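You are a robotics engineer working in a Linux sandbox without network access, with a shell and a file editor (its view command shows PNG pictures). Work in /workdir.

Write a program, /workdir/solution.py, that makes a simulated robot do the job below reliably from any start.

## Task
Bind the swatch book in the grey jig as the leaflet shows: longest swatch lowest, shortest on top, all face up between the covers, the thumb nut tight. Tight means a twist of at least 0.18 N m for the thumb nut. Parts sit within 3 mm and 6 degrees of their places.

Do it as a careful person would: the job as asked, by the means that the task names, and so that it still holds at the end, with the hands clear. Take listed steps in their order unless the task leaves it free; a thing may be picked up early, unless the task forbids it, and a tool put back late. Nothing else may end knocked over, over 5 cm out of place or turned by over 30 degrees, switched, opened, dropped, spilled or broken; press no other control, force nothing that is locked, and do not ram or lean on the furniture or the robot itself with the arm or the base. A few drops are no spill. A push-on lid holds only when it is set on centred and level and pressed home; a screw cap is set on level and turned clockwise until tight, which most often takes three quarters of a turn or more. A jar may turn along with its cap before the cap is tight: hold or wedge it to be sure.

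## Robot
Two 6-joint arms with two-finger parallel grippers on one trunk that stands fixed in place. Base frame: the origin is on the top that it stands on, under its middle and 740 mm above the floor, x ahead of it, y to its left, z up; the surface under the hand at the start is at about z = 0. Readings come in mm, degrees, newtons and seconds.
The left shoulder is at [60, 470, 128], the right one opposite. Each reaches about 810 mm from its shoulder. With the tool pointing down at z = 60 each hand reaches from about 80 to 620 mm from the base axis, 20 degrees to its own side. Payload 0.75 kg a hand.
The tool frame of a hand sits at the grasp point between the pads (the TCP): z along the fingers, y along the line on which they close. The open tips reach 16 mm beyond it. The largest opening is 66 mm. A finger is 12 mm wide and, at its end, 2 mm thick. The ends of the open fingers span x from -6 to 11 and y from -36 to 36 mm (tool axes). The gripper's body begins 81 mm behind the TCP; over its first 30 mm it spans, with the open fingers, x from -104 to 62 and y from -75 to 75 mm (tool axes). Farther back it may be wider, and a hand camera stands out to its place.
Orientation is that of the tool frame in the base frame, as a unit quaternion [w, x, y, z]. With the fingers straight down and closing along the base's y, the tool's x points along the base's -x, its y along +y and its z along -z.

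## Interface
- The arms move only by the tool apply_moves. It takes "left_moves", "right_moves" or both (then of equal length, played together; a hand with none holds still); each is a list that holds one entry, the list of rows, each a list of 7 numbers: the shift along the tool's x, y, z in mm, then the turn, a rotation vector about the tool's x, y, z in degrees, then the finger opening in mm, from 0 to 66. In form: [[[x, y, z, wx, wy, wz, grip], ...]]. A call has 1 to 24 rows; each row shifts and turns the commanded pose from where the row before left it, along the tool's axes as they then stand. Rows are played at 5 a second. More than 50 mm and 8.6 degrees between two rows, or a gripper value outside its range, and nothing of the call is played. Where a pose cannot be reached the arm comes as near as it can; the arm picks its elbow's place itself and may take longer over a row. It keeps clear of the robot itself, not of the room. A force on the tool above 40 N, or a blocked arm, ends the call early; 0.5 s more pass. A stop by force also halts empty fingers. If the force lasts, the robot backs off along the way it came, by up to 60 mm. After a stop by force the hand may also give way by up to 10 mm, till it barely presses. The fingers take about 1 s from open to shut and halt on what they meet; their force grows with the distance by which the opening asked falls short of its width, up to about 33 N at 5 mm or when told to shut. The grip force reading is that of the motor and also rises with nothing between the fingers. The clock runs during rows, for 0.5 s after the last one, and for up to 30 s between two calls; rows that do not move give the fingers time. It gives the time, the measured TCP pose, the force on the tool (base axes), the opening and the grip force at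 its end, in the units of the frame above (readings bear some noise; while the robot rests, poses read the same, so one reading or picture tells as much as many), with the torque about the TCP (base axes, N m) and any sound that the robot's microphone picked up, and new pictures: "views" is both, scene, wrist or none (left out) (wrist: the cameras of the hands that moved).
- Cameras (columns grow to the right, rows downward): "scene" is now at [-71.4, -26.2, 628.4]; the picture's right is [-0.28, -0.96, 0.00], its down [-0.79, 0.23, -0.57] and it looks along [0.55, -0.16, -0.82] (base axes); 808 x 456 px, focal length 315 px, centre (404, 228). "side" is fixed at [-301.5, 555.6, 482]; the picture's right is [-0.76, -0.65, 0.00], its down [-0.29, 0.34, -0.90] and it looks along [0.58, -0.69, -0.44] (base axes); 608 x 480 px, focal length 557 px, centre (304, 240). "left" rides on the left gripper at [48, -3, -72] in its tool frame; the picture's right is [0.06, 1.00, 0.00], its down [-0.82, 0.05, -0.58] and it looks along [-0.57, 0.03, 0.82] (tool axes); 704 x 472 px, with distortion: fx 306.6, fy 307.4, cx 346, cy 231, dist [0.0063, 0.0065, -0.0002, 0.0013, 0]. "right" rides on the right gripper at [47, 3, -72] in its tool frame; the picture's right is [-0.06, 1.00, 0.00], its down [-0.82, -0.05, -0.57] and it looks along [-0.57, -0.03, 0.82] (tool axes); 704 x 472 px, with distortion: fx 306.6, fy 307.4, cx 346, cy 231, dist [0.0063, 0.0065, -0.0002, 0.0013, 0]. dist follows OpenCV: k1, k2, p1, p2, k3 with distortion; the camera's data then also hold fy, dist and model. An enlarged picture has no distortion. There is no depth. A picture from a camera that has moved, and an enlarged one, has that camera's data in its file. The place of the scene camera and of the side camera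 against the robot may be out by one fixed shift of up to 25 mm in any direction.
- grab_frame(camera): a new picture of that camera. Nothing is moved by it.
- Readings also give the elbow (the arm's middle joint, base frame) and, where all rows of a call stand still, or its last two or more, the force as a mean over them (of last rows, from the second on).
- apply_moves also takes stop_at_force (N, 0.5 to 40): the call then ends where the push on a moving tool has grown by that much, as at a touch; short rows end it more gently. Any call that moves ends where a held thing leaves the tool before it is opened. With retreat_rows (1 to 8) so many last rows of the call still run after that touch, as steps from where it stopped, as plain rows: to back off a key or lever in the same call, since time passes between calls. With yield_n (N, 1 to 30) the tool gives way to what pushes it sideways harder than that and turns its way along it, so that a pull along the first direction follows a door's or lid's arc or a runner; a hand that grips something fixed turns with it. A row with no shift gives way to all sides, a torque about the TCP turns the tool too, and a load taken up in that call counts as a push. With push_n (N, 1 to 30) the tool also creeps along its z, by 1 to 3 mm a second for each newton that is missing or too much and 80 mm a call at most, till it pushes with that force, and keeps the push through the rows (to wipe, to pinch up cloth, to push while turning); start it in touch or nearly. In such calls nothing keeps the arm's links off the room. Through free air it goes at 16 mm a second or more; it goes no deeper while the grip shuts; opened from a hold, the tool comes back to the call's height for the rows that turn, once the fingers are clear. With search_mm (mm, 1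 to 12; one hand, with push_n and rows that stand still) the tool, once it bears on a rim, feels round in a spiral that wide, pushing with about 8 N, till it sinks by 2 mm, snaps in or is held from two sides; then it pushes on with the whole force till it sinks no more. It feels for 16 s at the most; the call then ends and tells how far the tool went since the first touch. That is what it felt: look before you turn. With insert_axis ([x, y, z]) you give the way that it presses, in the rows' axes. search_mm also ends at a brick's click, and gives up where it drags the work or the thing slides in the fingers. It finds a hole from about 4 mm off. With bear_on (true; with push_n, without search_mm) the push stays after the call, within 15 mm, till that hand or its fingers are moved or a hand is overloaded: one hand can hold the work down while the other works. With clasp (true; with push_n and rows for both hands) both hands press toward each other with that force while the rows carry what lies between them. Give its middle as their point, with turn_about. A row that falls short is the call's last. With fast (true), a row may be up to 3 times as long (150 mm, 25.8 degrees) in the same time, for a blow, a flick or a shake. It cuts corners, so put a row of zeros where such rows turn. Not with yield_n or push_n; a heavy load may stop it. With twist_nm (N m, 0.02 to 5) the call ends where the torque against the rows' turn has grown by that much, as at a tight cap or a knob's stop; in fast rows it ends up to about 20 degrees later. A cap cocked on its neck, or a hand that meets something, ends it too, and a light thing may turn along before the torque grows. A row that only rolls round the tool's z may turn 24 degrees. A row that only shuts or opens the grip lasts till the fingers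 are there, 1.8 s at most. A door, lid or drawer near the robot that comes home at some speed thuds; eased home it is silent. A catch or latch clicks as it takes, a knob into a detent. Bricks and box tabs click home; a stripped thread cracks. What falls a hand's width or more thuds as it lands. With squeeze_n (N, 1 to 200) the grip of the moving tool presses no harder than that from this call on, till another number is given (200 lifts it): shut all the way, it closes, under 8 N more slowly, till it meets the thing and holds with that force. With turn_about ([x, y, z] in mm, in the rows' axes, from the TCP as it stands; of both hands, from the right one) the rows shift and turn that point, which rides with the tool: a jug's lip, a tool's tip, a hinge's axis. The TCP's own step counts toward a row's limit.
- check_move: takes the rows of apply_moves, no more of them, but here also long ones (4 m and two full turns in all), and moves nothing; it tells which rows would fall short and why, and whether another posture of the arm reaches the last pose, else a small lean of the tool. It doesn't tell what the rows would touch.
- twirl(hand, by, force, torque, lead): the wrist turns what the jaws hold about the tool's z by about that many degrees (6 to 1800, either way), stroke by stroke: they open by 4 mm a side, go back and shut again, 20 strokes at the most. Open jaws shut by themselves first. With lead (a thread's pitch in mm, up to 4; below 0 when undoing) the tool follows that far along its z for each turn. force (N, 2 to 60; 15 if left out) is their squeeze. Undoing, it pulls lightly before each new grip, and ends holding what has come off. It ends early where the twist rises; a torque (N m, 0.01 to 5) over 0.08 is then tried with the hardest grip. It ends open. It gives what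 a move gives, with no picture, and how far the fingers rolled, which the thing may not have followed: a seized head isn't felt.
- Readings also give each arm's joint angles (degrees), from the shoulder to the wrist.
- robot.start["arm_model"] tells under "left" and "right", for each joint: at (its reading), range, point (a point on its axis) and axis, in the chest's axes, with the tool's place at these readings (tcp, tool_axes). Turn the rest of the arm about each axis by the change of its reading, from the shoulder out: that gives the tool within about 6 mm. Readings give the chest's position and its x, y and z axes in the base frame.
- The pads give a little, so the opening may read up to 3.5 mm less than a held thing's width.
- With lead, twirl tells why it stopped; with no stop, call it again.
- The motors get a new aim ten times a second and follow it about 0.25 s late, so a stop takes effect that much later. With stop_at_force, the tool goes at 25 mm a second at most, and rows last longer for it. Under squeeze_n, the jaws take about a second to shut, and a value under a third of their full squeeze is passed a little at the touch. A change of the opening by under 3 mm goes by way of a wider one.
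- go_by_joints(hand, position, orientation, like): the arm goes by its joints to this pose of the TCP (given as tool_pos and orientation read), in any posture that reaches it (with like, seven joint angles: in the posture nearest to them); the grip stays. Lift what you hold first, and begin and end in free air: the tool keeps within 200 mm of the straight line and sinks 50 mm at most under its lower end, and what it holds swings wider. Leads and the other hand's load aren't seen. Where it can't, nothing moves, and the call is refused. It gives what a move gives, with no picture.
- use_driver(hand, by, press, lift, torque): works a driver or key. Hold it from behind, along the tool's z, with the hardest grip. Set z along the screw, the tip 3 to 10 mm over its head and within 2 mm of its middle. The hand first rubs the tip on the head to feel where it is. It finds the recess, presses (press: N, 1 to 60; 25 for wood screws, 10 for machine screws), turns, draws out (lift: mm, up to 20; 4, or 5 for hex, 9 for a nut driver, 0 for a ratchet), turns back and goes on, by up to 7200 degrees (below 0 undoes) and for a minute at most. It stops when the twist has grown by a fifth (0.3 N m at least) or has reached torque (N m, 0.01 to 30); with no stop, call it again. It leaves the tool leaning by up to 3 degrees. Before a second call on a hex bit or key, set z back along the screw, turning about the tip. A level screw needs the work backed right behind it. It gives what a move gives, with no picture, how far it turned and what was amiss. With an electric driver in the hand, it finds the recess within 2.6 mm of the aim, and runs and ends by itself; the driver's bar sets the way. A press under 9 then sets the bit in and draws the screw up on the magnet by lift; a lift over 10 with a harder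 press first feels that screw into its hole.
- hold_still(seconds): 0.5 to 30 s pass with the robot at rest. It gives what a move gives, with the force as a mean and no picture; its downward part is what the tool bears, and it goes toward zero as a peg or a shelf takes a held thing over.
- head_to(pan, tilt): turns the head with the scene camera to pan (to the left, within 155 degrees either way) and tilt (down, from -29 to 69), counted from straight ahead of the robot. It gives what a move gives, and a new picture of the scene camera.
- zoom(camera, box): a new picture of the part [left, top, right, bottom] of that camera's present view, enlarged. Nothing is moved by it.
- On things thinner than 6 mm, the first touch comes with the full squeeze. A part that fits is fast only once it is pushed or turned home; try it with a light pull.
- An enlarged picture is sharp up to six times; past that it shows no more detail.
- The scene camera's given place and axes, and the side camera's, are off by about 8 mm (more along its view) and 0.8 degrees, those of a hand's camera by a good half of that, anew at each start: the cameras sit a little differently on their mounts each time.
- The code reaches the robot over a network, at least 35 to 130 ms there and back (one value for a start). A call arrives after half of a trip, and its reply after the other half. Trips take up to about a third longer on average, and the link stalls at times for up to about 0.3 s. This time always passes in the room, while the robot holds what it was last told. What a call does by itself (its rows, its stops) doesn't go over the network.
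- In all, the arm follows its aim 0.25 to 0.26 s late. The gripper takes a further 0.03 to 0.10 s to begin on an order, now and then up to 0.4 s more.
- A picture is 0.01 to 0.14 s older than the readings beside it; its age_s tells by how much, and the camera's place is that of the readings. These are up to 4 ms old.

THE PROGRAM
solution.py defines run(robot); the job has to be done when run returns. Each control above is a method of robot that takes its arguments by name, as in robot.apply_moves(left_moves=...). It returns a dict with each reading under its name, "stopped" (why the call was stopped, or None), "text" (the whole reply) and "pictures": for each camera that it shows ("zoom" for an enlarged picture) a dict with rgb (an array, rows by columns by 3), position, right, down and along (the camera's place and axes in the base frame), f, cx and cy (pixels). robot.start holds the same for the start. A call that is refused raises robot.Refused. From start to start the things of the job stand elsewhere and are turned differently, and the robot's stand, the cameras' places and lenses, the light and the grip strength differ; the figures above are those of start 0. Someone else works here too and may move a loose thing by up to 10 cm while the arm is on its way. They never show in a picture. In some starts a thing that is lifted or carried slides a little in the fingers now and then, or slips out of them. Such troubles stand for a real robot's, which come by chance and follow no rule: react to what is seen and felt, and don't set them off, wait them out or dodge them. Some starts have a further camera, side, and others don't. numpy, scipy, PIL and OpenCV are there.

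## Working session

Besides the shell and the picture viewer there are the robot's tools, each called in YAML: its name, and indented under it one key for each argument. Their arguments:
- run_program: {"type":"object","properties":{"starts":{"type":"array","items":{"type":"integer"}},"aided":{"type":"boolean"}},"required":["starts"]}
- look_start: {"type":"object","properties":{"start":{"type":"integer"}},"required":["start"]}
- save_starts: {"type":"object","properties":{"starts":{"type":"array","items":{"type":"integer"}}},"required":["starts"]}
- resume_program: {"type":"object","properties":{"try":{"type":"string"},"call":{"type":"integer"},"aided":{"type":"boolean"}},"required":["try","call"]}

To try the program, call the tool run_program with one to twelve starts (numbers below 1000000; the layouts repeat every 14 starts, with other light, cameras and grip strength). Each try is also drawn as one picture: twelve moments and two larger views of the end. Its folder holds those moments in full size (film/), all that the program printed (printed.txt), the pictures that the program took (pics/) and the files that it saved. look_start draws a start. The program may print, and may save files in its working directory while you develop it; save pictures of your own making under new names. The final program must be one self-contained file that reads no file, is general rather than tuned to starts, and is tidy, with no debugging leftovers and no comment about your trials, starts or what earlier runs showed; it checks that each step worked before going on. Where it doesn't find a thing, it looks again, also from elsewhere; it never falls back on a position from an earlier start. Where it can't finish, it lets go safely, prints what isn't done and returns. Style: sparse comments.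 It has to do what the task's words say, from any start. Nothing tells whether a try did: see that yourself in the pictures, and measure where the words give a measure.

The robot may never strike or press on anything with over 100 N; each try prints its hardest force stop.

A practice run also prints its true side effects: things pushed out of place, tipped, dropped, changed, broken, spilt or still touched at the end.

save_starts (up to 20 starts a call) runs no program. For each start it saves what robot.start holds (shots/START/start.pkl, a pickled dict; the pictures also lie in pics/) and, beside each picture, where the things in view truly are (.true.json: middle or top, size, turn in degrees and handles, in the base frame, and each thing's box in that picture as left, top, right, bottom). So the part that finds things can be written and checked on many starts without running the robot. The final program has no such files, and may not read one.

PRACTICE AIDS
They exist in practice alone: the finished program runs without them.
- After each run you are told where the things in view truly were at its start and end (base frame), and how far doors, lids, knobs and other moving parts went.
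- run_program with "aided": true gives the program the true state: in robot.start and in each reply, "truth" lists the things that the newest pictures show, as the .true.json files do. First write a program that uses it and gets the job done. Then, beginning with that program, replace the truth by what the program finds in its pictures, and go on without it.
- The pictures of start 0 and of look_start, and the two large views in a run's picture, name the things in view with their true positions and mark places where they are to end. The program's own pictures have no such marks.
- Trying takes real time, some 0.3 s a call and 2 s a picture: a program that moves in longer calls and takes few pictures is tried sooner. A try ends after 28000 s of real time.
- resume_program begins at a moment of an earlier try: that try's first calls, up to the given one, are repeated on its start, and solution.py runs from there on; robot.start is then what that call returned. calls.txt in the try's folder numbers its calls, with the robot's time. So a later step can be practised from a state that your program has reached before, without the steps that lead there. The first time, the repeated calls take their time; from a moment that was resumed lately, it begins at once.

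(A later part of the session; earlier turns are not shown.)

run_program:
  starts: [14,15,16,19,20,21,22,23,24,25,26,27]
  aided: true

```text
start 14: the program ran to its end; ended at 1060 s after 678 calls; force stops 0; side effects: none; picture: runs/037_start14/film.png
truly, at the start (base frame, mm): back cover middle [427.0, 163.0, 43.0], turned 20.0 degrees; grey swatch middle [246.0, -333.0, 18.0], turned -70.0 degrees; blue swatch middle [192.0, 181.0, 18.0], turned -65.0 degrees; green swatch middle [270.0, 30.0, 18.0], turned -65.0 degrees; yellow swatch middle [320.0, -488.0, 18.0], turned -70.0 degrees; orange swatch middle [172.0, 266.0, 18.0], turned -65.0 degrees; pink swatch middle [246.0, -243.0, 18.0], turned -70.0 degrees; purple swatch middle [308.0, -401.0, 18.0], turned -70.0 degrees; white swatch middle [261.0, 120.0, 18.0], turned -65.0 degrees; front cover middle [468.0, -219.0, 19.0], turned -153.0 degrees; thumb nut middle [431.0, -394.0, 8.0], turned -93.0 degrees; rolled face cloth middle [322.0, 510.0, 29.0], turned 178.0 degrees; rolled face cloth middle [250.0, 510.0, 29.0], turned -23.0 degrees; rolled sock middle [322.0, 435.0, 22.0], turned -23.0 degrees; rolled sock middle [250.0, 435.0, 22.0], turned -90.0 degrees; rolled face cloth middle [322.0, 580.0, 29.0], turned -115.0 degrees
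truly, at the end (base frame, mm): back cover middle [298.0, -99.0, 47.0], turned -91.0 degrees; grey swatch middle [304.0, -99.0, 27.0], turned -90.0 degrees; blue swatch middle [309.0, -99.0, 31.0], turned -91.0 degrees; green swatch middle [315.0, -99.0, 35.0], turned -90.0 degrees; yellow swatch middle [321.0, -99.0, 40.0], turned -90.0 degrees; orange swatch middle [328.0, -99.0, 44.0], turned -91.0 degrees; pink swatch middle [333.0, -99.0, 48.0], turned -91.0 degrees; purple swatch middle [339.0, -99.0, 52.0], turned -90.0 degrees; white swatch middle [345.0, -99.0, 56.0], turned -90.0 degrees; front cover middle [352.0, -99.0, 61.0], turned -91.0 degrees; thumb nut middle [375.0, -100.0, 71.0], turned -54.0 degrees; card rest middle [260.0, -374.0, 8.0], turned -70.0 degrees; rolled sock middle [322.0, 435.0, 22.0], turned -23.0 degrees; rolled sock middle [250.0, 435.0, 22.0], turned -90.0 degrees; rolled sock middle [394.0, 435.0, 22.0], turned 44.0 degrees; rolled face cloth middle [322.0, 510.0, 29.0], turned 178.0 degrees
The swatch book is bound.

start 15: the program ran to its end; ended at 938 s after 626 calls; force stops 0; side effects: none; picture: runs/037_start15/film.png
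truly, at the start (base frame, mm): back cover middle [456.0, 215.0, 43.0], turned -25.0 degrees; grey swatch middle [255.0, -198.0, 18.0], turned -108.0 degrees; blue swatch middle [237.0, 327.0, 18.0], turned -101.0 degrees; green swatch middle [211.0, 158.0, 18.0], turned -101.0 degrees; yellow swatch middle [219.0, -365.0, 18.0], turned -108.0 degrees; orange swatch middle [270.0, 407.0, 18.0], turned -101.0 degrees; pink swatch middle [310.0, -126.0, 18.0], turned -108.0 degrees; purple swatch middle [262.0, -290.0, 18.0], turned -108.0 degrees; white swatch middle [257.0, 236.0, 18.0], turned -101.0 degrees; front cover middle [435.0, -200.0, 19.0], turned 167.0 degrees; thumb nut middle [501.0, -196.0, 8.0], turned -80.0 degrees; card rest middle [435.0, -200.0, 8.0], turned 167.0 degrees; card rest middle [241.0, -238.0, 8.0], turned -108.0 degrees; card rest middle [456.0, 215.0, 8.0], turned -25.0 degrees; card rest middle [229.0, 285.0, 8.0], turned -101.0 degrees; leaflet middle [644.0, -35.0, 133.0], turned -90.0 degrees
truly, at the end (base frame, mm): back cover middle [299.0, 0.0, 47.0], turned -90.0 degrees; grey swatch middle [303.0, 0.0, 27.0], turned -90.0 degrees; blue swatch middle [310.0, 0.0, 31.0], turned -90.0 degrees; green swatch middle [315.0, 0.0, 35.0], turned -90.0 degrees; yellow swatch middle [322.0, 0.0, 40.0], turned -90.0 degrees; orange swatch middle [327.0, 0.0, 44.0], turned -89.0 degrees; pink swatch middle [333.0, 0.0, 48.0], turned -89.0 degrees; purple swatch middle [339.0, 0.0, 52.0], turned -89.0 degrees; white swatch middle [345.0, 0.0, 56.0], turned -89.0 degrees; front cover middle [352.0, 1.0, 61.0], turned -90.0 degrees; thumb nut middle [376.0, 1.0, 71.0], turned -114.0 degrees; card rest middle [229.0, 285.0, 8.0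], turned -101.0 degrees; card rest middle [241.0, -238.0, 8.0], turned -108.0 degrees; rolled sock middle [322.0, 535.0, 22.0], turned -23.0 degrees; card rest middle [434.0, -200.0, 8.0], turned 167.0 degrees; rolled sock middle [250.0, 535.0, 22.0], turned -90.0 degrees
The swatch book is bound.

start 16: the program ran to its end; ended at 1129 s after 772 calls; force stops 0; side effects: none; picture: runs/037_start16/film.png
truly, at the start (base frame, mm): back cover middle [488.0, 282.0, 38.0], turned 1.0 degrees; grey swatch middle [227.0, -164.0, 18.0], turned -78.0 degrees; blue swatch middle [277.0, 330.0, 18.0], turned -110.0 degrees; green swatch middle [224.0, 169.0, 18.0], turned -110.0 degrees; yellow swatch middle [279.0, -327.0, 18.0], turned -78.0 degrees; orange swatch middle [323.0, 404.0, 18.0], turned -110.0 degrees; pink swatch middle [240.0, -75.0, 18.0], turned -78.0 degrees; purple swatch middle [280.0, -240.0, 18.0], turned -78.0 degrees; white swatch middle [282.0, 238.0, 18.0], turned -110.0 degrees; front cover middle [428.0, -61.0, 19.0], turned -171.0 degrees; thumb nut middle [426.0, -209.0, 8.0], turned -13.0 degrees; card rest middle [262.0, 291.0, 8.0], turned -110.0 degrees; card rest middle [428.0, -61.0, 8.0], turned -171.0 degrees; card rest middle [236.0, -206.0, 8.0], turned -78.0 degrees; card rest middle [454.0, 269.0, 8.0], turned -1.0 degrees; leaflet middle [620.0, 162.0, 133.0], turned -91.0 degrees
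truly, at the end (base frame, mm): back cover middle [298.0, 51.0, 47.0], turned -90.0 degrees; grey swatch middle [303.0, 50.0, 27.0], turned -91.0 degrees; blue swatch middle [309.0, 50.0, 31.0], turned -91.0 degrees; green swatch middle [316.0, 50.0, 35.0], turned -90.0 degrees; yellow swatch middle [321.0, 50.0, 40.0], turned -90.0 degrees; orange swatch middle [327.0, 50.0, 44.0], turned -91.0 degrees; pink swatch middle [333.0, 49.0, 48.0], turned -90.0 degrees; purple swatch middle [339.0, 49.0, 52.0], turned -89.0 degrees; white swatch middle [345.0, 49.0, 56.0], turned -88.0 degrees; front cover middle [353.0, 49.0, 61.0], turned -88.0 degrees; thumb nut middle [375.0, 50.0, 71.0], turned 108.0 degrees; card rest middle [262.0, 291.0, 8.0], turned -110.0 degrees; card rest middle [236.0, -206.0, 8.0], turned -78.0 degrees; card rest middle [453.0, 269.0, 8.0], turned -1.0 degrees; rolled sock middle [322.0, 585.0, 22.0], turned -23.0 degrees; rolled sock middle [250.0, 585.0, 22.0], turned -90.0 degrees
The swatch book is bound.

start 19: the program ran to its end; ended at 1092 s after 718 calls; force stops 0; side effects: none; picture: runs/037_start19/film.png
truly, at the start (base frame, mm): back cover middle [449.0, 98.0, 43.0], turned 3.0 degrees; grey swatch middle [231.0, -291.0, 18.0], turned -81.0 degrees; blue swatch middle [283.0, 261.0, 18.0], turned -102.0 degrees; green swatch middle [254.0, 93.0, 18.0], turned -102.0 degrees; yellow swatch middle [276.0, -456.0, 18.0], turned -81.0 degrees; orange swatch middle [317.0, 340.0, 18.0], turned -102.0 degrees; pink swatch middle [247.0, -203.0, 18.0], turned -81.0 degrees; purple swatch middle [280.0, -369.0, 18.0], turned -81.0 degrees; white swatch middle [301.0, 170.0, 18.0], turned -102.0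 degrees; front cover middle [433.0, -193.0, 19.0], turned 144.0 degrees; thumb nut middle [424.0, -359.0, 8.0], turned -99.0 degrees; card rest middle [449.0, 98.0, 8.0], turned 3.0 degrees; card rest middle [238.0, -333.0, 8.0], turned -81.0 degrees; card rest middle [433.0, -193.0, 8.0], turned 144.0 degrees; card rest middle [274.0, 219.0, 8.0], turned -102.0 degrees; leaflet middle [609.0, -66.0, 133.0], turned -89.0 degrees
truly, at the end (base frame, mm): back cover middle [299.0, -50.0, 47.0], turned -90.0 degrees; grey swatch middle [304.0, -50.0, 27.0], turned -90.0 degrees; blue swatch middle [310.0, -50.0, 31.0], turned -90.0 degrees; green swatch middle [315.0, -50.0, 35.0], turned -90.0 degrees; yellow swatch middle [322.0, -50.0, 40.0], turned -90.0 degrees; orange swatch middle [328.0, -49.0, 44.0], turned -90.0 degrees; pink swatch middle [334.0, -50.0, 48.0], turned -90.0 degrees; purple swatch middle [340.0, -49.0, 52.0], turned -90.0 degrees; white swatch middle [345.0, -49.0, 56.0], turned -90.0 degrees; front cover middle [352.0, -50.0, 61.0], turned -90.0 degrees; thumb nut middle [376.0, -50.0, 71.0], turned -57.0 degrees; card rest middle [238.0, -333.0, 8.0], turned -81.0 degrees; card rest middle [274.0, 219.0, 8.0], turned -102.0 degrees; rolled sock middle [322.0, 485.0, 22.0], turned -23.0 degrees; rolled sock middle [250.0, 485.0, 22.0], turned -90.0 degrees; rolled sock middle [394.0, 485.0, 22.0], turned 44.0 degrees
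Trying again: the back cover is not where it was
Trying again: this is not the 176 mm swatch
Trying again: the fingers missed the 128 mm swatch
The swatch book is bound.

start 20: the program ran to its end; ended at 1066 s after 725 calls; force stops 0; side effects: none; picture: runs/037_start20/film.png
truly, at the start (base frame, mm): back cover middle [384.0, 255.0, 43.0], turned -3.0 degrees; grey swatch middle [241.0, -181.0, 18.0], turned -70.0 degrees; blue swatch middle [253.0, 342.0, 18.0], turned -90.0 degrees; green swatch middle [258.0, 172.0, 18.0], turned -90.0 degrees; yellow swatch middle [317.0, -334.0, 18.0], turned -70.0 degrees; orange swatch middle [271.0, 427.0, 18.0], turned -90.0 degrees; pink swatch middle [239.0, -91.0, 18.0], turned -70.0 degrees; purple swatch middle [304.0, -248.0, 18.0], turned -70.0 degrees; white swatch middle [288.0, 257.0, 18.0], turned -90.0 degrees; front cover middle [461.0, -59.0, 19.0], turned -172.0 degrees; thumb nut middle [467.0, -248.0, 8.0], turned -80.0 degrees; card rest middle [384.0, 255.0, 8.0], turned -3.0 degrees; card rest middle [255.0, -220.0, 8.0], turned -70.0 degrees; card rest middle [253.0, 299.0, 8.0], turned -90.0 degrees; card rest middle [461.0, -59.0, 8.0], turned -172.0 degrees; leaflet middle [636.0, 107.0, 133.0], turned -96.0 degrees
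truly, at the end (base frame, mm): back cover middle [299.0, 50.0, 47.0], turned -90.0 degrees; grey swatch middle [303.0, 50.0, 27.0], turned -91.0 degrees; blue swatch middle [310.0, 50.0, 31.0], turned -91.0 degrees; green swatch middle [316.0, 50.0, 35.0], turned -91.0 degrees; yellow swatch middle [321.0, 50.0, 40.0], turned -90.0 degrees; orange swatch middle [327.0, 50.0, 44.0], turned -90.0 degrees; pink swatch middle [334.0, 49.0, 48.0], turned -90.0 degrees; purple swatch middle [339.0, 49.0, 52.0], turned -89.0 degrees; white swatch middle [345.0, 49.0, 56.0], turned -89.0 degrees; front cover middle [353.0, 49.0, 61.0], turned -88.0 degrees; thumb nut middle [376.0, 50.0, 71.0], turned 73.0 degrees; card rest middle [252.0, 299.0, 8.0], turned -90.0 degrees; card rest middle [255.0, -220.0, 8.0], turned -70.0 degrees; card rest middle [384.0, 256.0, 8.0], turned -3.0 degrees; rolled sock middle [322.0, 585.0, 22.0], turned -23.0 degrees; rolled sock middle [250.0, 585.0, 22.0], turned -90.0 degrees
Trying again: the thumb nut is not where it was
The swatch book is bound.

start 21: the program ran to its end; ended at 1010 s after 657 calls; force stops 0; side effects: none; picture: runs/037_start21/film.png
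truly, at the start (base frame, mm): back cover middle [357.0, 229.0, 43.0], turned -2.0 degrees; grey swatch middle [244.0, -258.0, 18.0], turned -87.0 degrees; blue swatch middle [211.0, 238.0, 18.0], turned -87.0 degrees; green swatch middle [227.0, 68.0, 18.0], turned -87.0 degrees; yellow swatch middle [272.0, -426.0, 18.0], turned -87.0 degrees; orange swatch middle [224.0, 324.0, 18.0], turned -87.0 degrees; pink swatch middle [268.0, -171.0, 18.0], turned -87.0 degrees; purple swatch middle [284.0, -340.0, 18.0], turned -87.0 degrees; white swatch middle [252.0, 155.0, 18.0], turned -87.0 degrees; front cover middle [397.0, -188.0, 19.0], turned 168.0 degrees; thumb nut middle [392.0, -350.0, 8.0], turned -85.0 degrees; card rest middle [213.0, 195.0, 8.0], turned -87.0 degrees; card rest middle [246.0, -300.0, 8.0], turned -87.0 degrees; card rest middle [357.0, 229.0, 8.0], turned -2.0 degrees; card rest middle [397.0, -188.0, 8.0], turned 168.0 degrees; leaflet middle [567.0, 27.0, 133.0], turned -95.0 degrees
truly, at the end (base frame, mm): back cover middle [249.0, -50.0, 47.0], turned -90.0 degrees; grey swatch middle [254.0, -50.0, 27.0], turned -90.0 degrees; blue swatch middle [259.0, -50.0, 31.0], turned -90.0 degrees; green swatch middle [266.0, -50.0, 35.0], turned -90.0 degrees; yellow swatch middle [271.0, -51.0, 40.0], turned -89.0 degrees; orange swatch middle [277.0, -50.0, 44.0], turned -90.0 degrees; pink swatch middle [283.0, -50.0, 48.0], turned -90.0 degrees; purple swatch middle [289.0, -51.0, 52.0], turned -89.0 degrees; white swatch middle [295.0, -50.0, 56.0], turned -90.0 degrees; front cover middle [303.0, -50.0, 61.0], turned -90.0 degrees; thumb nut middle [326.0, -51.0, 71.0], turned -47.0 degrees; card rest middle [246.0, -300.0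, 8.0], turned -87.0 degrees; card rest middle [357.0, 229.0, 8.0], turned -2.0 degrees; rolled sock middle [272.0, 485.0, 22.0], turned -23.0 degrees; rolled sock middle [344.0, 485.0, 22.0], turned 44.0 degrees; card rest middle [213.0, 195.0, 8.0], turned -87.0 degrees
Trying again: the thumb nut is not where it was
The swatch book is bound.

start 22: the program ran to its end; ended at 1052 s after 722 calls; force stops 0; side effects: none; picture: runs/037_start22/film.png
truly, at the start (base frame, mm): back cover middle [425.0, 150.0, 43.0], turned 11.0 degrees; grey swatch middle [271.0, -327.0, 18.0], turned -83.0 degrees; blue swatch middle [269.0, 221.0, 18.0], turned -97.0 degrees; green swatch middle [255.0, 51.0, 18.0], turned -97.0 degrees; yellow swatch middle [309.0, -494.0, 18.0], turned -83.0 degrees; orange swatch middle [297.0, 303.0, 18.0], turned -97.0 degrees; pink swatch middle [291.0, -239.0, 18.0], turned -83.0 degrees; purple swatch middle [317.0, -407.0, 18.0], turned -83.0 degrees; white swatch middle [295.0, 132.0, 18.0], turned -97.0 degrees; front cover middle [429.0, -233.0, 19.0], turned -175.0 degrees; thumb nut middle [421.0, -360.0, 8.0], turned 74.0 degrees; card rest middle [264.0, 178.0, 8.0], turned -97.0 degrees; card rest middle [425.0, 150.0, 8.0], turned 11.0 degrees; card rest middle [276.0, -369.0, 8.0], turned -83.0 degrees; card rest middle [429.0, -233.0, 8.0], turned -175.0 degrees; leaflet middle [620.0, -132.0, 133.0], turned -94.0 degrees
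truly, at the end (base frame, mm): back cover middle [299.0, -100.0, 47.0], turned -91.0 degrees; grey swatch middle [303.0, -100.0, 27.0], turned -91.0 degrees; blue swatch middle [309.0, -100.0, 31.0], turned -90.0 degrees; green swatch middle [316.0, -99.0, 35.0], turned -90.0 degrees; yellow swatch middle [322.0, -99.0, 40.0], turned -91.0 degrees; orange swatch middle [327.0, -99.0, 44.0], turned -91.0 degrees; pink swatch middle [333.0, -100.0, 48.0], turned -90.0 degrees; purple swatch middle [339.0, -101.0, 52.0], turned -89.0 degrees; white swatch middle [345.0, -101.0, 56.0], turned -89.0 degrees; front cover middle [352.0, -100.0, 61.0], turned -89.0 degrees; thumb nut middle [376.0, -101.0, 71.0], turned 116.0 degrees; card rest middle [276.0, -369.0, 8.0], turned -83.0 degrees; rolled sock middle [322.0, 435.0, 22.0], turned -23.0 degrees; rolled sock middle [250.0, 435.0, 22.0], turned -90.0 degrees; rolled sock middle [394.0, 435.0, 22.0], turned 44.0 degrees; rolled face cloth middle [322.0, 510.0, 29.0], turned 178.0 degrees
The swatch book is bound.

start 23: the program ran to its end; ended at 1007 s after 670 calls; force stops 0; side effects: none; picture: runs/037_start23/film.png
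truly, at the start (base frame, mm): back cover middle [466.0, 265.0, 43.0], turned 3.0 degrees; grey swatch middle [228.0, -143.0, 18.0], turned -109.0 degrees; blue swatch middle [320.0, 344.0, 18.0], turned -91.0 degrees; green swatch middle [323.0, 174.0, 18.0], turned -91.0 degrees; yellow swatch middle [189.0, -310.0, 18.0], turned -109.0 degrees; orange swatch middle [339.0, 429.0, 18.0], turned -91.0 degrees; pink swatch middle [284.0, -73.0, 18.0], turned -109.0 degrees; purple swatch middle [234.0, -235.0, 18.0], turned -109.0 degrees; white swatch middle [355.0, 259.0, 18.0], turned -91.0 degrees; front cover middle [450.0, -6.0, 19.0], turned -168.0 degrees; thumb nut middle [497.0, -225.0, 8.0], turned -66.0 degrees; card rest middle [214.0, -183.0, 8.0], turned -109.0 degrees; card rest middle [319.0, 302.0, 8.0], turned -91.0 degrees; card rest middle [450.0, -6.0, 8.0], turned -168.0 degrees; card rest middle [466.0, 265.0, 8.0], turned 3.0 degrees; leaflet middle [654.0, 35.0, 133.0], turned -93.0 degrees
truly, at the end (base frame, mm): back cover middle [299.0, 51.0, 47.0], turned -91.0 degrees; grey swatch middle [303.0, 50.0, 27.0], turned -90.0 degrees; blue swatch middle [310.0, 50.0, 31.0], turned -91.0 degrees; green swatch middle [315.0, 50.0, 35.0], turned -90.0 degrees; yellow swatch middle [321.0, 49.0, 40.0], turned -90.0 degrees; orange swatch middle [327.0, 50.0, 44.0], turned -90.0 degrees; pink swatch middle [333.0, 50.0, 48.0], turned -91.0 degrees; purple swatch middle [339.0, 50.0, 52.0], turned -90.0 degrees; white swatch middle [345.0, 50.0, 56.0], turned -90.0 degrees; front cover middle [352.0, 50.0, 61.0], turned -90.0 degrees; thumb nut middle [376.0, 50.0, 71.0], turned 99.0 degrees; card rest middle [319.0, 302.0, 8.0], turned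 -91.0 degrees; card rest middle [214.0, -183.0, 8.0], turned -109.0 degrees; card rest middle [466.0, 265.0, 8.0], turned 3.0 degrees; rolled sock middle [322.0, 585.0, 22.0], turned -23.0 degrees; rolled sock middle [250.0, 585.0, 22.0], turned -90.0 degrees
Trying again: this is not the 164 mm swatch
The swatch book is bound.

start 24: the program ran to its end; ended at 867 s after 572 calls; force stops 0; side effects: none; picture: runs/037_start24/film.png
truly, at the start (base frame, mm): back cover middle [458.0, 149.0, 43.0], turned 2.0 degrees; grey swatch middle [254.0, -276.0, 18.0], turned -78.0 degrees; blue swatch middle [209.0, 259.0, 18.0], turned -72.0 degrees; green swatch middle [268.0, 99.0, 18.0], turned -72.0 degrees; yellow swatch middle [306.0, -439.0, 18.0], turned -78.0 degrees; orange swatch middle [199.0, 345.0, 18.0], turned -72.0 degrees; pink swatch middle [266.0, -187.0, 18.0], turned -78.0 degrees; purple swatch middle [306.0, -352.0, 18.0], turned -78.0 degrees; white swatch middle [270.0, 189.0, 18.0], turned -72.0 degrees; front cover middle [488.0, -241.0, 19.0], turned -162.0 degrees; thumb nut middle [432.0, -360.0, 8.0], turned -32.0 degrees; card rest middle [458.0, 149.0, 8.0], turned 2.0 degrees; card rest middle [222.0, 218.0, 8.0], turned -72.0 degrees; card rest middle [263.0, -318.0, 8.0], turned -78.0 degrees; leaflet middle [632.0, 58.0, 133.0], turned -98.0 degrees; card rest middle [488.0, -241.0, 8.0], turned -162.0 degrees
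truly, at the end (base frame, mm): back cover middle [299.0, -50.0, 47.0], turned -91.0 degrees; grey swatch middle [303.0, -50.0, 27.0], turned -91.0 degrees; blue swatch middle [309.0, -50.0, 31.0], turned -90.0 degrees; green swatch middle [315.0, -50.0, 35.0], turned -90.0 degrees; yellow swatch middle [322.0, -50.0, 40.0], turned -90.0 degrees; orange swatch middle [327.0, -50.0, 44.0], turned -91.0 degrees; pink swatch middle [333.0, -50.0, 48.0], turned -90.0 degrees; purple swatch middle [340.0, -50.0, 52.0], turned -90.0 degrees; white swatch middle [345.0, -50.0, 56.0], turned -90.0 degrees; front cover middle [352.0, -50.0, 61.0], turned -90.0 degrees; thumb nut middle [376.0, -51.0, 71.0], turned 10.0 degrees; card rest middle [263.0, -318.0, 8.0], turned -78.0 degrees; rolled sock middle [322.0, 485.0, 22.0], turned -23.0 degrees; card rest middle [222.0, 218.0, 8.0], turned -72.0 degrees; rolled sock middle [250.0, 485.0, 22.0], turned -90.0 degrees; rolled sock middle [394.0, 485.0, 22.0], turned 44.0 degrees
The swatch book is bound.

start 25: the program ran to its end; ended at 1298 s after 869 calls; force stops 0; side effects: none; picture: runs/037_start25/film.png
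truly, at the start (base frame, mm): back cover middle [398.0, 329.0, 43.0], turned 9.0 degrees; grey swatch middle [202.0, -171.0, 18.0], turned -111.0 degrees; blue swatch middle [234.0, 317.0, 18.0], turned -101.0 degrees; green swatch middle [206.0, 149.0, 18.0], turned -101.0 degrees; yellow swatch middle [158.0, -336.0, 18.0], turned -111.0 degrees; orange swatch middle [268.0, 396.0, 18.0], turned -101.0 degrees; pink swatch middle [260.0, -102.0, 18.0], turned -111.0 degrees; purple swatch middle [205.0, -263.0, 18.0], turned -111.0 degrees; white swatch middle [253.0, 226.0, 18.0], turned -101.0 degrees; front cover middle [401.0, -138.0, 19.0], turned -177.0 degrees; thumb nut middle [473.0, -154.0, 8.0], turned 167.0 degrees; card rest middle [401.0, -138.0, 8.0], turned -177.0 degrees; card rest middle [398.0, 329.0, 8.0], turned 9.0 degrees; card rest middle [226.0, 275.0, 8.0], turned -101.0 degrees; card rest middle [186.0, -211.0, 8.0], turned -111.0 degrees; leaflet middle [641.0, 63.0, 133.0], turned -91.0 degrees
truly, at the end (base frame, mm): back cover middle [297.0, 50.0, 47.0], turned -90.0 degrees; grey swatch middle [301.0, 50.0, 27.0], turned -90.0 degrees; blue swatch middle [308.0, 50.0, 31.0], turned -90.0 degrees; green swatch middle [314.0, 49.0, 35.0], turned -90.0 degrees; yellow swatch middle [320.0, 49.0, 40.0], turned -90.0 degrees; orange swatch middle [325.0, 49.0, 44.0], turned -90.0 degrees; pink swatch middle [332.0, 49.0, 48.0], turned -90.0 degrees; purple swatch middle [338.0, 49.0, 52.0], turned -90.0 degrees; white swatch middle [345.0, 49.0, 56.0], turned -88.0 degrees; front cover middle [352.0, 49.0, 61.0], turned -89.0 degrees; thumb nut middle [374.0, 49.0, 71.0], turned -89.0 degrees; card rest middle [226.0, 275.0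, 8.0], turned -101.0 degrees; card rest middle [398.0, 329.0, 8.0], turned 9.0 degrees; card rest middle [186.0, -211.0, 8.0], turned -111.0 degrees; card rest middle [401.0, -138.0, 8.0], turned -177.0 degrees; rolled sock middle [322.0, 585.0, 22.0], turned -23.0 degrees
The swatch book is bound.

start 26: the program ran to its end; ended at 1109 s after 714 calls; force stops 0; side effects: none; picture: runs/037_start26/film.png
truly, at the start (base frame, mm): back cover middle [451.0, 117.0, 43.0], turned 18.0 degrees; grey swatch middle [237.0, -342.0, 18.0], turned -74.0 degrees; blue swatch middle [268.0, 192.0, 18.0], turned -90.0 degrees; green swatch middle [275.0, 22.0, 18.0], turned -90.0 degrees; yellow swatch middle [302.0, -500.0, 18.0], turned -74.0 degrees; orange swatch middle [286.0, 277.0, 18.0], turned -90.0 degrees; pink swatch middle [242.0, -252.0, 18.0], turned -74.0 degrees; purple swatch middle [296.0, -413.0, 18.0], turned -74.0 degrees; white swatch middle [304.0, 107.0, 18.0], turned -90.0 degrees; front cover middle [441.0, -192.0, 19.0], turned -173.0 degrees; thumb nut middle [410.0, -373.0, 8.0], turned -21.0 degrees; card rest middle [268.0, 149.0, 8.0], turned -90.0 degrees; card rest middle [451.0, 117.0, 8.0], turned 18.0 degrees; card rest middle [249.0, -382.0, 8.0], turned -74.0 degrees; card rest middle [441.0, -192.0, 8.0], turned -173.0 degrees; leaflet middle [641.0, -163.0, 133.0], turned -91.0 degrees
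truly, at the end (base frame, mm): back cover middle [299.0, -99.0, 47.0], turned -90.0 degrees; grey swatch middle [304.0, -99.0, 27.0], turned -90.0 degrees; blue swatch middle [309.0, -99.0, 31.0], turned -90.0 degrees; green swatch middle [316.0, -99.0, 35.0], turned -90.0 degrees; yellow swatch middle [322.0, -99.0, 40.0], turned -90.0 degrees; orange swatch middle [328.0, -99.0, 44.0], turned -90.0 degrees; pink swatch middle [333.0, -100.0, 48.0], turned -90.0 degrees; purple swatch middle [339.0, -100.0, 52.0], turned -90.0 degrees; white swatch middle [346.0, -99.0, 56.0], turned -90.0 degrees; front cover middle [352.0, -99.0, 61.0], turned -90.0 degrees; thumb nut middle [376.0, -100.0, 71.0], turned 13.0 degrees; rolled sock middle [322.0, 435.0, 22.0], turned -23.0 degrees; card rest middle [249.0, -382.0, 8.0], turned -74.0 degrees; rolled sock middle [250.0, 435.0, 22.0], turned -90.0 degrees; rolled sock middle [394.0, 435.0, 22.0], turned 44.0 degrees; rolled face cloth middle [322.0, 510.0, 29.0], turned 178.0 degrees
Trying again: the fingers missed the 92 mm swatch
The swatch book is bound.

start 27: the program ran to its end; ended at 952 s after 639 calls; force stops 0; side effects: none; picture: runs/037_start27/film.png
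truly, at the start (base frame, mm): back cover middle [444.0, 224.0, 43.0], turned 2.0 degrees; grey swatch middle [225.0, -279.0, 18.0], turned -88.0 degrees; blue swatch middle [263.0, 232.0, 18.0], turned -75.0 degrees; green swatch middle [312.0, 69.0, 18.0], turned -75.0 degrees; yellow swatch middle [250.0, -448.0, 18.0], turned -88.0 degrees; orange swatch middle [258.0, 319.0, 18.0], turned -75.0 degrees; pink swatch middle [251.0, -193.0, 18.0], turned -88.0 degrees; purple swatch middle [264.0, -363.0, 18.0], turned -88.0 degrees; white swatch middle [319.0, 159.0, 18.0], turned -75.0 degrees; front cover middle [409.0, -232.0, 19.0], turned 149.0 degrees; thumb nut middle [376.0, -346.0, 8.0], turned -60.0 degrees; card rest middle [274.0, 191.0, 8.0], turned -75.0 degrees; card rest middle [409.0, -232.0, 8.0], turned 149.0 degrees; card rest middle [444.0, 224.0, 8.0], turned 2.0 degrees; card rest middle [226.0, -322.0, 8.0], turned -88.0 degrees; leaflet middle [617.0, -152.0, 133.0], turned -96.0 degrees
truly, at the end (base frame, mm): back cover middle [299.0, -51.0, 47.0], turned -90.0 degrees; grey swatch middle [304.0, -50.0, 27.0], turned -90.0 degrees; blue swatch middle [309.0, -50.0, 31.0], turned -90.0 degrees; green swatch middle [316.0, -50.0, 35.0], turned -89.0 degrees; yellow swatch middle [321.0, -50.0, 40.0], turned -89.0 degrees; orange swatch middle [327.0, -50.0, 44.0], turned -89.0 degrees; pink swatch middle [333.0, -50.0, 48.0], turned -89.0 degrees; purple swatch middle [339.0, -50.0, 52.0], turned -89.0 degrees; white swatch middle [345.0, -50.0, 56.0], turned -89.0 degrees; front cover middle [352.0, -50.0, 61.0], turned -89.0 degrees; thumb nut middle [376.0, -50.0, 71.0], turned -39.0 degrees; card rest middle [226.0, -322.0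, 8.0], turned -88.0 degrees; rolled sock middle [322.0, 485.0, 22.0], turned -23.0 degrees; card rest middle [274.0, 191.0, 8.0], turned -75.0 degrees; rolled sock middle [250.0, 485.0, 22.0], turned -90.0 degrees; card rest middle [407.0, -232.0, 8.0], turned 149.0 degrees
Trying again: the thumb nut is not where it was
The swatch book is bound.
```

```bash
cd /workdir; cp -r dev/src dev/src_037; for s in 19 26 20 21 27; do echo "=== $s"; grep -n -B9 "PRINT Trying" runs/037_start$s/log.txt | cut -c1-215 | grep -v "sight/see\|^[0-9]*-sight"; done
```

```text
=== 19
25-   POST [0. 0.] jig [376.2 -48.5  -1.4   0.    0.   -0.1]
26-  #22 look_for/match back cover [ 142.6 -130.3    0.2    1.1    0.7  -79.9] d [-4.1  2.3 -3.   0.4  1.2  0.1] sup [1.0, 1.0, 1.0]
27-seize ['right', 'back cover'] call 55 t 120
28-  #23 seize/match back cover [ 145.7 -132.     8.2    0.9    1.   -79.7] d [0.  3.5 5.1 0.1 1.3 0.2] sup [0.15, 0.0, 0.0]
29-  #24 seize/match back cover [ 144.7 -132.2    3.3    0.    -0.   -79.4] d [-0.   2.5  0.2  0.   0.   0.6] sup [0.22, 0.0, 0.0]
30-  #25 seize/match back cover [ 152.1 -135.5   24.6   -4.1    6.7  -79. ] d [ 4.5  9.2 21.5 -6.8  2.3  0.8] sup [0.15, 0.33, 0.0]
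31-  #26 seize/match back cover [ 151.1 -142.1   22.9    0.1   -0.9  -79.3] d [10.9  7.1 19.7  0.6 -0.6  0.7] sup [0.09, 1.0, 0.0]
32-TROUBLE in seize the back cover is not where it was
33:PRINT Trying again: the back cover is not where it was
--
75-   POST [0. 0.] jig [375.5 -48.6  -0.2   0.    0.   -0.1]
76-  #45 look_for/match 176 mm swatch [356.  244.6  13.5  -0.2   3.3 -12.3] d [ 2.9 -5.5 -7.2 -0.5  3.2 -0.3] sup [0.82, 1.0, 1.0, 0.39]
77-  #46 look_for/match 176 mm swatch [358.7 245.8  11.7   0.7   4.5 -11.4] d [ 5.3 -3.8 -9.   0.2  4.6  0.6] sup [0.75, 1.0, 1.0, 0.29]
78-  #47 add/look_for 176 mm swatch [359.7 245.7  10.5   0.8   4.2 -11.5] d [  6.3  -3.6 -10.2   0.3   4.2   0.5] sup [0.83, 1.0, 1.0, 0.29]
79-  #48 look_for/match 176 mm swatch [349.7 246.5  18.7  -0.1   0.7 -12. ] d [-3.7 -4.9 -2.1 -0.1  0.7 -0. ] sup [0.97, 1.0, 0.25, 1.0]
80:PRINT Trying again: this is not the 176 mm swatch
--
252-   POST [-0.4  0.2] jig [375.6 -48.4  -0.2   0.    0.   -0.1]
253-  #119 inspect/match 128 mm swatch [373.9 -48.   46.5   0.2   0.6   2.5] d [-1.7  0.3  0.9  0.2  0.6  2.7] sup [1.0, 0.89, 0.89]
254-   IN JIG [-1.7  0.3 46.7  0.2  0.6  2.7] want z 45.85000000000001 post [-0.4  0.2]
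255-seize ['left', '128 mm swatch'] call 344 t 536
256-  #120 seize/match 128 mm swatch [373.5 -48.3  46.8  -0.1  -0.3   2.3] d [-0.5 -0.3  0.3 -0.3 -0.8 -0.2] sup [0.94, 0.89, 0.0, 0.89]
257-    sink settle/seize True 0.5,-0.9,6.7 0.2,-0.0,3.5 -0.1,-0.0,1.6 -0.0,-0.9,1.6 -0.0,-0.6,1.5 0.1,-0.2,1.3 0.1,-0.2,1.3 -0.7,1.5,-4.2 rot [ 0.7 -0.1 -0.1] F [4.1, -11.3, 0.3] elbow 48
258-  #121 seize/match 128 mm swatch [373.8 -48.1  46.5   0.1   0.4   2.5] d [ 0.6  0.1 -0.2  0.1  0.4  0.2] sup [0.96, 0.89, 1.0]
259-    sink settle/seize False -1.4,2.1,5.4 -1.2,1.1,6.0 0.7,-1.4,6.7 0.6,-1.6,5.3 rot [-0.5 -1.2 -0.4] F [1.4, -5.7, -1.3] elbow 49
260-TROUBLE in seize the fingers missed the 128 mm swatch
261:PRINT Trying again: the fingers missed the 128 mm swatch
=== 26
329-  CHECK right hand would fall short: row 2 (row 2: the arm would meet the robot's body; short by 12.0 mm and 0.0 degrees; no clear posture reaches the last po
330-   way left (0, 0) False
331-  #141 look_for/match 92 mm swatch [110.1  43.   -1.8  -0.9   1.9  80.5] d [ 0.3  3.4 -2.1  0.5  1.9  0.5] sup [1.0, 1.0, 1.0, 1.0]
332-seize ['left', '92 mm swatch'] call 479 t 719
333-  #142 seize/match 92 mm swatch [111.3  46.7   0.9   0.7  -0.8  79.9] d [ 0.1  0.4  0.8  0.  -1.  -0.6] sup [1.0, 1.0, 1.0]
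334-    sink add/seize False 0.3,0.2,9.9 0.2,0.1,9.9 0.2,0.1,9.8 0.1,-0.0,9.7 1.1,-0.6,14.6 rot [ 0.1 -0.1  0.2] F [-0.6, 1.7, -2.6] elbow 88
335-  #143 seize/match 92 mm swatch [111.3  45.7   0.1   0.1   0.   79.9] d [-0.2 -0.2 -0.1  0.1 -0.   0. ] sup [1.0, 1.0, 1.0]
336-    sink add/seize False -0.8,-0.3,24.7 2.2,-3.2,24.0 3.0,-4.4,29.3 rot [-0.4 -0.8  0.2] F [0.3, 3.0, -1.8] elbow 86
337-TROUBLE in seize the fingers missed the 92 mm swatch
338:PRINT Trying again: the fingers missed the 92 mm swatch
=== 20
434-  #216 hover/see_held thumb nut [376.9  47.3 110.4  -0.8   0.1  -3. ] d [-0.2  0.1  0.3 -0.  -0.   0.9] sup [0.58, 0.53]
435-    sink put_in/hover True -1.6,-0.9,17.5 -0.0,-1.0,9.8 0.6,-1.1,5.9 0.5,-0.7,3.6 0.4,-0.4,0.3 rot [-0.7 -0.1 -0.2] F [0.2, -1.7, 1.7] elbow 58
436-    sink add/put_in False 0.4,-0.4,11.3 1.7,-0.8,10.7 1.7,-0.9,10.8 rot [-1.  -0.4 -0. ] F [-5.2, 6.4, 0.7] elbow 58
437-  #217 put_in/see_held thumb nut [381.7  47.7  90.1  -1.   -0.5  -3.8] d [-0.1  0.   0.1 -0.  -0.  -0.3] sup [0.97, 0.9]
438-  FEEL ['the left tool went since the first touch: [-3.3, 2.7, -5.2]', 'stopped in row 6 (left hand): it sank and bears again, or is held from two sides; the commanded pose is now the measured one']
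439-  STOPPED apply_moves stopped in row 6 (left hand): it sank and bears again, or is held from two sides; the commanded pose is now the measured one
440-  #218 put_in/see_held thumb nut [379.3  49.2  81.8  -1.9  -1.7  -2.2] d [ 0.   0.  -0.1 -0.   0.   0.2] sup [0.21, 0.25]
441-  #219 put_in/see_held thumb nut [374.1  48.7  88.7  -2.   -1.6   6.3] d [ 0.1  0.1 -0.1  0.   0.   1.1] sup [0.37, 0.44]
442-TROUBLE in put_in the thumb nut is not where it was
443:PRINT Trying again: the thumb nut is not where it was
=== 21
389-   POST [0.1 0.8] jig [326.  -52.    1.3   0.    0.   -0.1]
390-  #192 add/look_for thumb nut [ 392.8 -350.5   16.1    0.     0.   -54.7] d [-0.1  0.   0.2  0.  -0.   0.2] sup [0.94, 0.98]
391-seize ['right', 'thumb nut'] call 504 t 734
392-  #193 add/seize thumb nut [ 390.1 -348.3   12.9   -0.     0.   -49.9] d [0. 0. 0. 0. 0. 0.] sup [0.0, 0.0]
393-  #194 add/seize thumb nut [ 389.4 -366.7   21.2   -0.    -0.   -51.4] d [0. 0. 0. 0. 0. 0.] sup [0.0, 0.0]
394-TROUBLE in seize the thumb nut is not where it was
395:PRINT Trying again: the thumb nut is not where it was
=== 27
391-   POST [-0.   0.6] jig [375.6 -47.8   0.7   0.    0.   -1.4]
392-  #191 add/look_for thumb nut [ 376.3 -347.4   16.    -0.     0.   -31.1] d [-0.1 -0.   0.2 -0.  -0.   0.1] sup [0.8, 1.0]
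393-seize ['right', 'thumb nut'] call 497 t 700
394-  #192 add/seize thumb nut [ 384.5 -346.8   16.    -0.    -0.   -36.2] d [0. 0. 0. 0. 0. 0.] sup [0.0, 0.0]
395-  #193 add/seize thumb nut [ 384.4 -346.6   14.2   -0.     0.   -39. ] d [0. 0. 0. 0. 0. 0.] sup [0.0, 0.0]
396-TROUBLE in seize the thumb nut is not where it was
397:PRINT Trying again: the thumb nut is not where it was
```

```bash
cd /workdir; sed -n 312,362p runs/037_start26/log.txt | cut -c1-190 | grep -v "sight/see"; for s in 14 15 16 19 20 21 22 23 24 25 26 27; do echo "== $s: $(grep -c '^seize' runs/037_start$s/log.txt) seizes, $(grep -c '^hover' runs/037_start$s/log.txt) hovers, $(grep -c '^put_in' runs/037_start$s/log.txt) put_in, $(grep -c '^set_aside' runs/037_start$s/log.txt) aside, $(grep -c '^pinch' runs/037_start$s/log.txt) pinch, $(grep -c '^take_hold' runs/037_start$s/log.txt) holds; $(grep -A1 'TWIST 0.2' runs/037_start$s/log.txt | grep -v '^--' | grep 'TWIST\|STOPPED' | sed 's/STOPPED apply_moves stopped in row/ST/; s/(right hand)//; s/(left hand)//; s/the torque.*//; s/TWIST//; s/\[\[[^,]*, [^,]*,//; s/\]\]//' | tr -d '\n' | tr -s ' ' | cut -c1-200) $(grep -o 'ff [0-9.]*' runs/037_start$s/log.txt | head -1)"; grep "SPOT" runs/037_start$s/log.txt | tr -s ' ' | tr -d '\n'; echo; done
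```

```text
   IN JIG [-1.3 -0.5 54.4  0.1 -0.1  0. ] want z 54.19000000000001 post [-0.8  0.2]
add ['92 mm swatch'] call 444 t 658
way_for ['92 mm swatch'] call 444 t 658
   way left (0, 0) False
  #137 look_for/match 92 mm swatch [335.9 100.9  18.2  -0.3   0.2  -0.3] d [ 2.9 -1.3  1.9 -0.3  0.2 -2.3] sup [1.0, 1.0, 1.0, 1.0]
seize ['left', '92 mm swatch'] call 448 t 672
  #138 seize/match 92 mm swatch [335.  102.7  18.4  -0.3  -0.4  -0.7] d [-1.3  1.2 -0.1 -0.3 -0.4 -0.4] sup [1.0, 1.0, 1.0]
    sink add/seize True -0.5,-0.7,8.4 -0.4,-0.6,3.4 -0.1,-0.8,1.6 0.0,0.6,0.3 rot [ 0.4 -0.2  0.1] F [0.2, 0.2, 1.3] elbow 96
  #139 seize/match 92 mm swatch [334.7 102.6  18.3  -0.    0.1  -0.8] d [-0.  -0.4  0.2 -0.   0.1 -0.2] sup [1.0, 1.0, 1.0]
    sink add/seize True 0.1,1.1,10.5 -0.5,1.3,4.1 -0.8,1.6,0.5 -0.4,0.2,0.2 rot [ 0.  -0.1 -0.2] F [-0.2, -0.4, 1.8] elbow 97
set_aside ['left'] call 461 t 688
  #140 see_held/match 92 mm swatch [334.4 102.   92.5  -0.7   0.1  -1.2] d [-0.6  0.2  0.2 -0.7  0.3 -0.1] sup [0.85, 1.0, 1.0]
    sink add/set_aside False 0.4,-1.4,18.1 0.1,-0.2,9.8 -0.1,-0.1,8.6 -0.2,0.0,8.4 -0.3,3.2,8.3 rot [ 0.9 -0.4 -0.1] F [1.3, 0.0, -1.8] elbow 86
   SPOT [120.3  60.    4.    0.    0.   80. ]
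way_for ['92 mm swatch'] call 470 t 703
  CHECK right hand would fall short: row 2 (row 2: the arm would meet the robot's body; short by 4.0 mm and 0.0 degrees; no clear posture reaches the last pos
  CHECK right hand would fall short: row 2 (row 2: the arm would meet the robot's body; short by 9.0 mm and 0.0 degrees; no clear posture reaches the last pos
  CHECK right hand would fall short: row 2 (row 2: the arm would meet the robot's body; short by 12.0 mm and 0.0 degrees; no clear posture reaches the last po
   way left (0, 0) False
  #141 look_for/match 92 mm swatch [110.1  43.   -1.8  -0.9   1.9  80.5] d [ 0.3  3.4 -2.1  0.5  1.9  0.5] sup [1.0, 1.0, 1.0, 1.0]
seize ['left', '92 mm swatch'] call 479 t 719
  #142 seize/match 92 mm swatch [111.3  46.7   0.9   0.7  -0.8  79.9] d [ 0.1  0.4  0.8  0.  -1.  -0.6] sup [1.0, 1.0, 1.0]
    sink add/seize False 0.3,0.2,9.9 0.2,0.1,9.9 0.2,0.1,9.8 0.1,-0.0,9.7 1.1,-0.6,14.6 rot [ 0.1 -0.1  0.2] F [-0.6, 1.7, -2.6] elbow 88
  #143 seize/match 92 mm swatch [111.3  45.7   0.1   0.1   0.   79.9] d [-0.2 -0.2 -0.1  0.1 -0.   0. ] sup [1.0, 1.0, 1.0]
    sink add/seize False -0.8,-0.3,24.7 2.2,-3.2,24.0 3.0,-4.4,29.3 rot [-0.4 -0.8  0.2] F [0.3, 3.0, -1.8] elbow 86
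TROUBLE in seize the fingers missed the 92 mm swatch
PRINT Trying again: the fingers missed the 92 mm swatch
recover [] call 493 t 736
survey [] call 495 t 740
way_for ['92 mm swatch'] call 503 t 749
   way right (0, 0) True
sight ['right', '92 mm swatch'] call 505 t 757
   POST [-0.9  0.2] jig [373.9 -99.    0.8   0.    0.    0.6]
  #147 look_for/match 92 mm swatch [111.3  49.9   3.7  -0.2   0.8  81.4] d [  4.4  -4.  -17.2   0.3   0.7   1.4] sup [1.0, 1.0, 1.0, 1.0]
seize ['right', '92 mm swatch'] call 509 t 769
  #148 seize/match 92 mm swatch [112.8  50.5   5.4   0.2  -0.4  81.2] d [-0.6 -0.7  1.  -0.1 -0.4 -0.2] sup [1.0, 1.0, 1.0]
    sink add/seize True 3.1,0.5,6.2 1.5,-0.4,1.4 -0.1,0.7,1.0 rot [-0.1  0.7  0.1] F [-0.1, 0.9, 1.5] elbow 82
  #149 seize/match 92 mm swatch [112.5  50.8   5.1  -0.1  -0.   81.1] d [ 0.5  0.3  0.  -0.1  0.  -0.1] sup [1.0, 1.0, 1.0]
    sink add/seize True 0.3,-0.1,11.0 -0.2,0.3,6.8 0.0,0.6,4.0 -0.3,-0.3,1.9 0.1,-0.2,0.6 rot [-0.   0.8 -0. ] F [-0.7, -0.2, 5.5] elbow 83
put_in ['right'] call 521 t 785
hover ['right'] call 521 t 785
  #150 see_held/match 92 mm swatch [371.6 -95.  100.7   0.6   0.    2.1] d [0.5 1.1 0.7 0.  0.1 1.4] sup [0.98, 0.94, 1.0]
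    sink put_in/hover True -1.4,3.8,16.9 1.1,0.6,9.2 0.6,1.3,4.7 -0.5,-0.4,0.6 rot [0.2 0.1 0.1] F [0.4, 1.1, 1.7] elbow 84
    sink add/put_in True -0.5,-0.4,7.6 -0.2,-0.4,5.2 0.1,0.3,1.9 -0.2,-0.4,0.8 rot [ 0.2  0.1 -0.1] F [-1.4, -0.8, 1.8] elbow 85
  #151 see_held/match 92 mm swatch [372.9 -98.5  77.7   0.2   0.1   0.6] d [-0.   0.6  0.  -0.   0.   0.1] sup [1.0, 1.0, 1.0]
    sink add/put_in True -0.2,0.2,5.9 0.3,0.1,2.5 0.2,0.0,0.5 rot [ 0.1  0.1 -0. ] F [0.0, 0.6, 1.6] elbow 85
  #152 see_held/match 92 mm swatch [373.1 -98.5  72.2   0.1   0.1   0.6] d [-0.2  0.3 -0.1  0.  -0.   0. ] sup [1.0, 1.0, 1.0]
   PUT [-0.8  0.5 71.4  0.1  0.1 -0. ] post [-0.9  0.2]
== 14: 14 seizes, 11 hovers, 11 put_in, 3 aside, 2 pinch, 9 holds;  0.28 -0.09 ST 16 : 0.28 -0.14 ST 3 :  ff 28.7
 SPOT [ 128.5 -121.3 5. 0. 0. -80. ] SPOT [ 126.5 -110.5 4. 0. 0. -80. ] SPOT [123.4 -77.8 4. 0. 0. -80. ]
== 15: 11 seizes, 11 hovers, 11 put_in, 0 aside, 2 pinch, 11 holds;  0.28 0.13 0.28 -0.11 ST 11 : 0.26 0.13 0.24 -0.06 ST 10 :  ff 32.8

== 16: 15 seizes, 11 hovers, 11 put_in, 1 aside, 5 pinch, 13 holds;  0.28 -0.1 ST 17 : 0.28 -0.11 ST 5 : 0.28 0.3 0.28 -0.05 ST 3 : 0.26 -0.09 ST 4 :  ff 24.4
 SPOT [115. 0. 15. 0. 0. 20.]
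== 19: 15 seizes, 11 hovers, 11 put_in, 1 aside, 2 pinch, 9 holds;  0.28 -0.12 ST 4 : 0.28 -0.19 ST 4 :  ff 33.0
 SPOT [ 143.5 -136.3 5. 0. 0. -80. ]
== 20: 14 seizes, 11 hovers, 11 put_in, 2 aside, 4 pinch, 10 holds;  0.28 -0.14 ST 15 : 0.28 -0.04 ST 3 :  ff 30.8
 SPOT [119.1 -38.1 5. 0. 0. -80. ] SPOT [100. -15. 15. 0. 0. 0.]
== 21: 12 seizes, 11 hovers, 11 put_in, 0 aside, 2 pinch, 9 holds;  0.28 -0.17 ST 8 : 0.28 -0.19 ST 3 :  ff 33.0

== 22: 16 seizes, 11 hovers, 11 put_in, 4 aside, 2 pinch, 9 holds;  0.28 -0.15 ST 7 : 0.28 -0.09 ST 7 :  ff 20.9
 SPOT [128.5 -13.7 5. 0. 0. 80. ] SPOT [126.5 -24.5 4. 0. 0. 80. ] SPOT [123.4 -27.2 4. 0. 0. 80. ] SPOT [120.3 -60. 4. 0. 0. -80. ]
== 23: 13 seizes, 11 hovers, 11 put_in, 2 aside, 1 pinch, 9 holds;  0.28 -0.12 ST 8 : 0.28 -0.14 ST 9 :  ff 23.3
 SPOT [119.1 8.1 5. 0. 0. 80. ] SPOT [115. -15. 15. 0. 0. 80.]
== 24: 11 seizes, 11 hovers, 11 put_in, 0 aside, 2 pinch, 9 holds;  0.28 -0.1 ST 9 : 0.28 -0.14 ST 11 :  ff 32.9

== 25: 15 seizes, 13 hovers, 11 put_in, 2 aside, 9 pinch, 13 holds;  0.28 -0.06 ST 10 : 0.28 -0.12 ST 10 : 0.28 0.23 0.28 -0.07 ST 10 : 0.26 -0.11 ST 13 :  ff 32.8
 SPOT [124.5 68.7 4. 0. 0. 80. ] SPOT [115. -15. 15. 0. 0. 0.]
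== 26: 16 seizes, 11 hovers, 11 put_in, 4 aside, 2 pinch, 9 holds;  0.28 -0.08 ST 12 : 0.28 -0.07 ST 12 :  ff 32.8
 SPOT [128.5 13.7 5. 0. 0. -80. ] SPOT [126.5 9.5 4. 0. 0. -80. ] SPOT [123.4 12.2 4. 0. 0. -80. ] SPOT [120.3 60. 4. 0. 0. 80. ]
== 27: 12 seizes, 11 hovers, 11 put_in, 0 aside, 2 pinch, 9 holds;  0.28 -0.1 ST 12 : 0.28 -0.12 ST 15 :  ff 21.8
```

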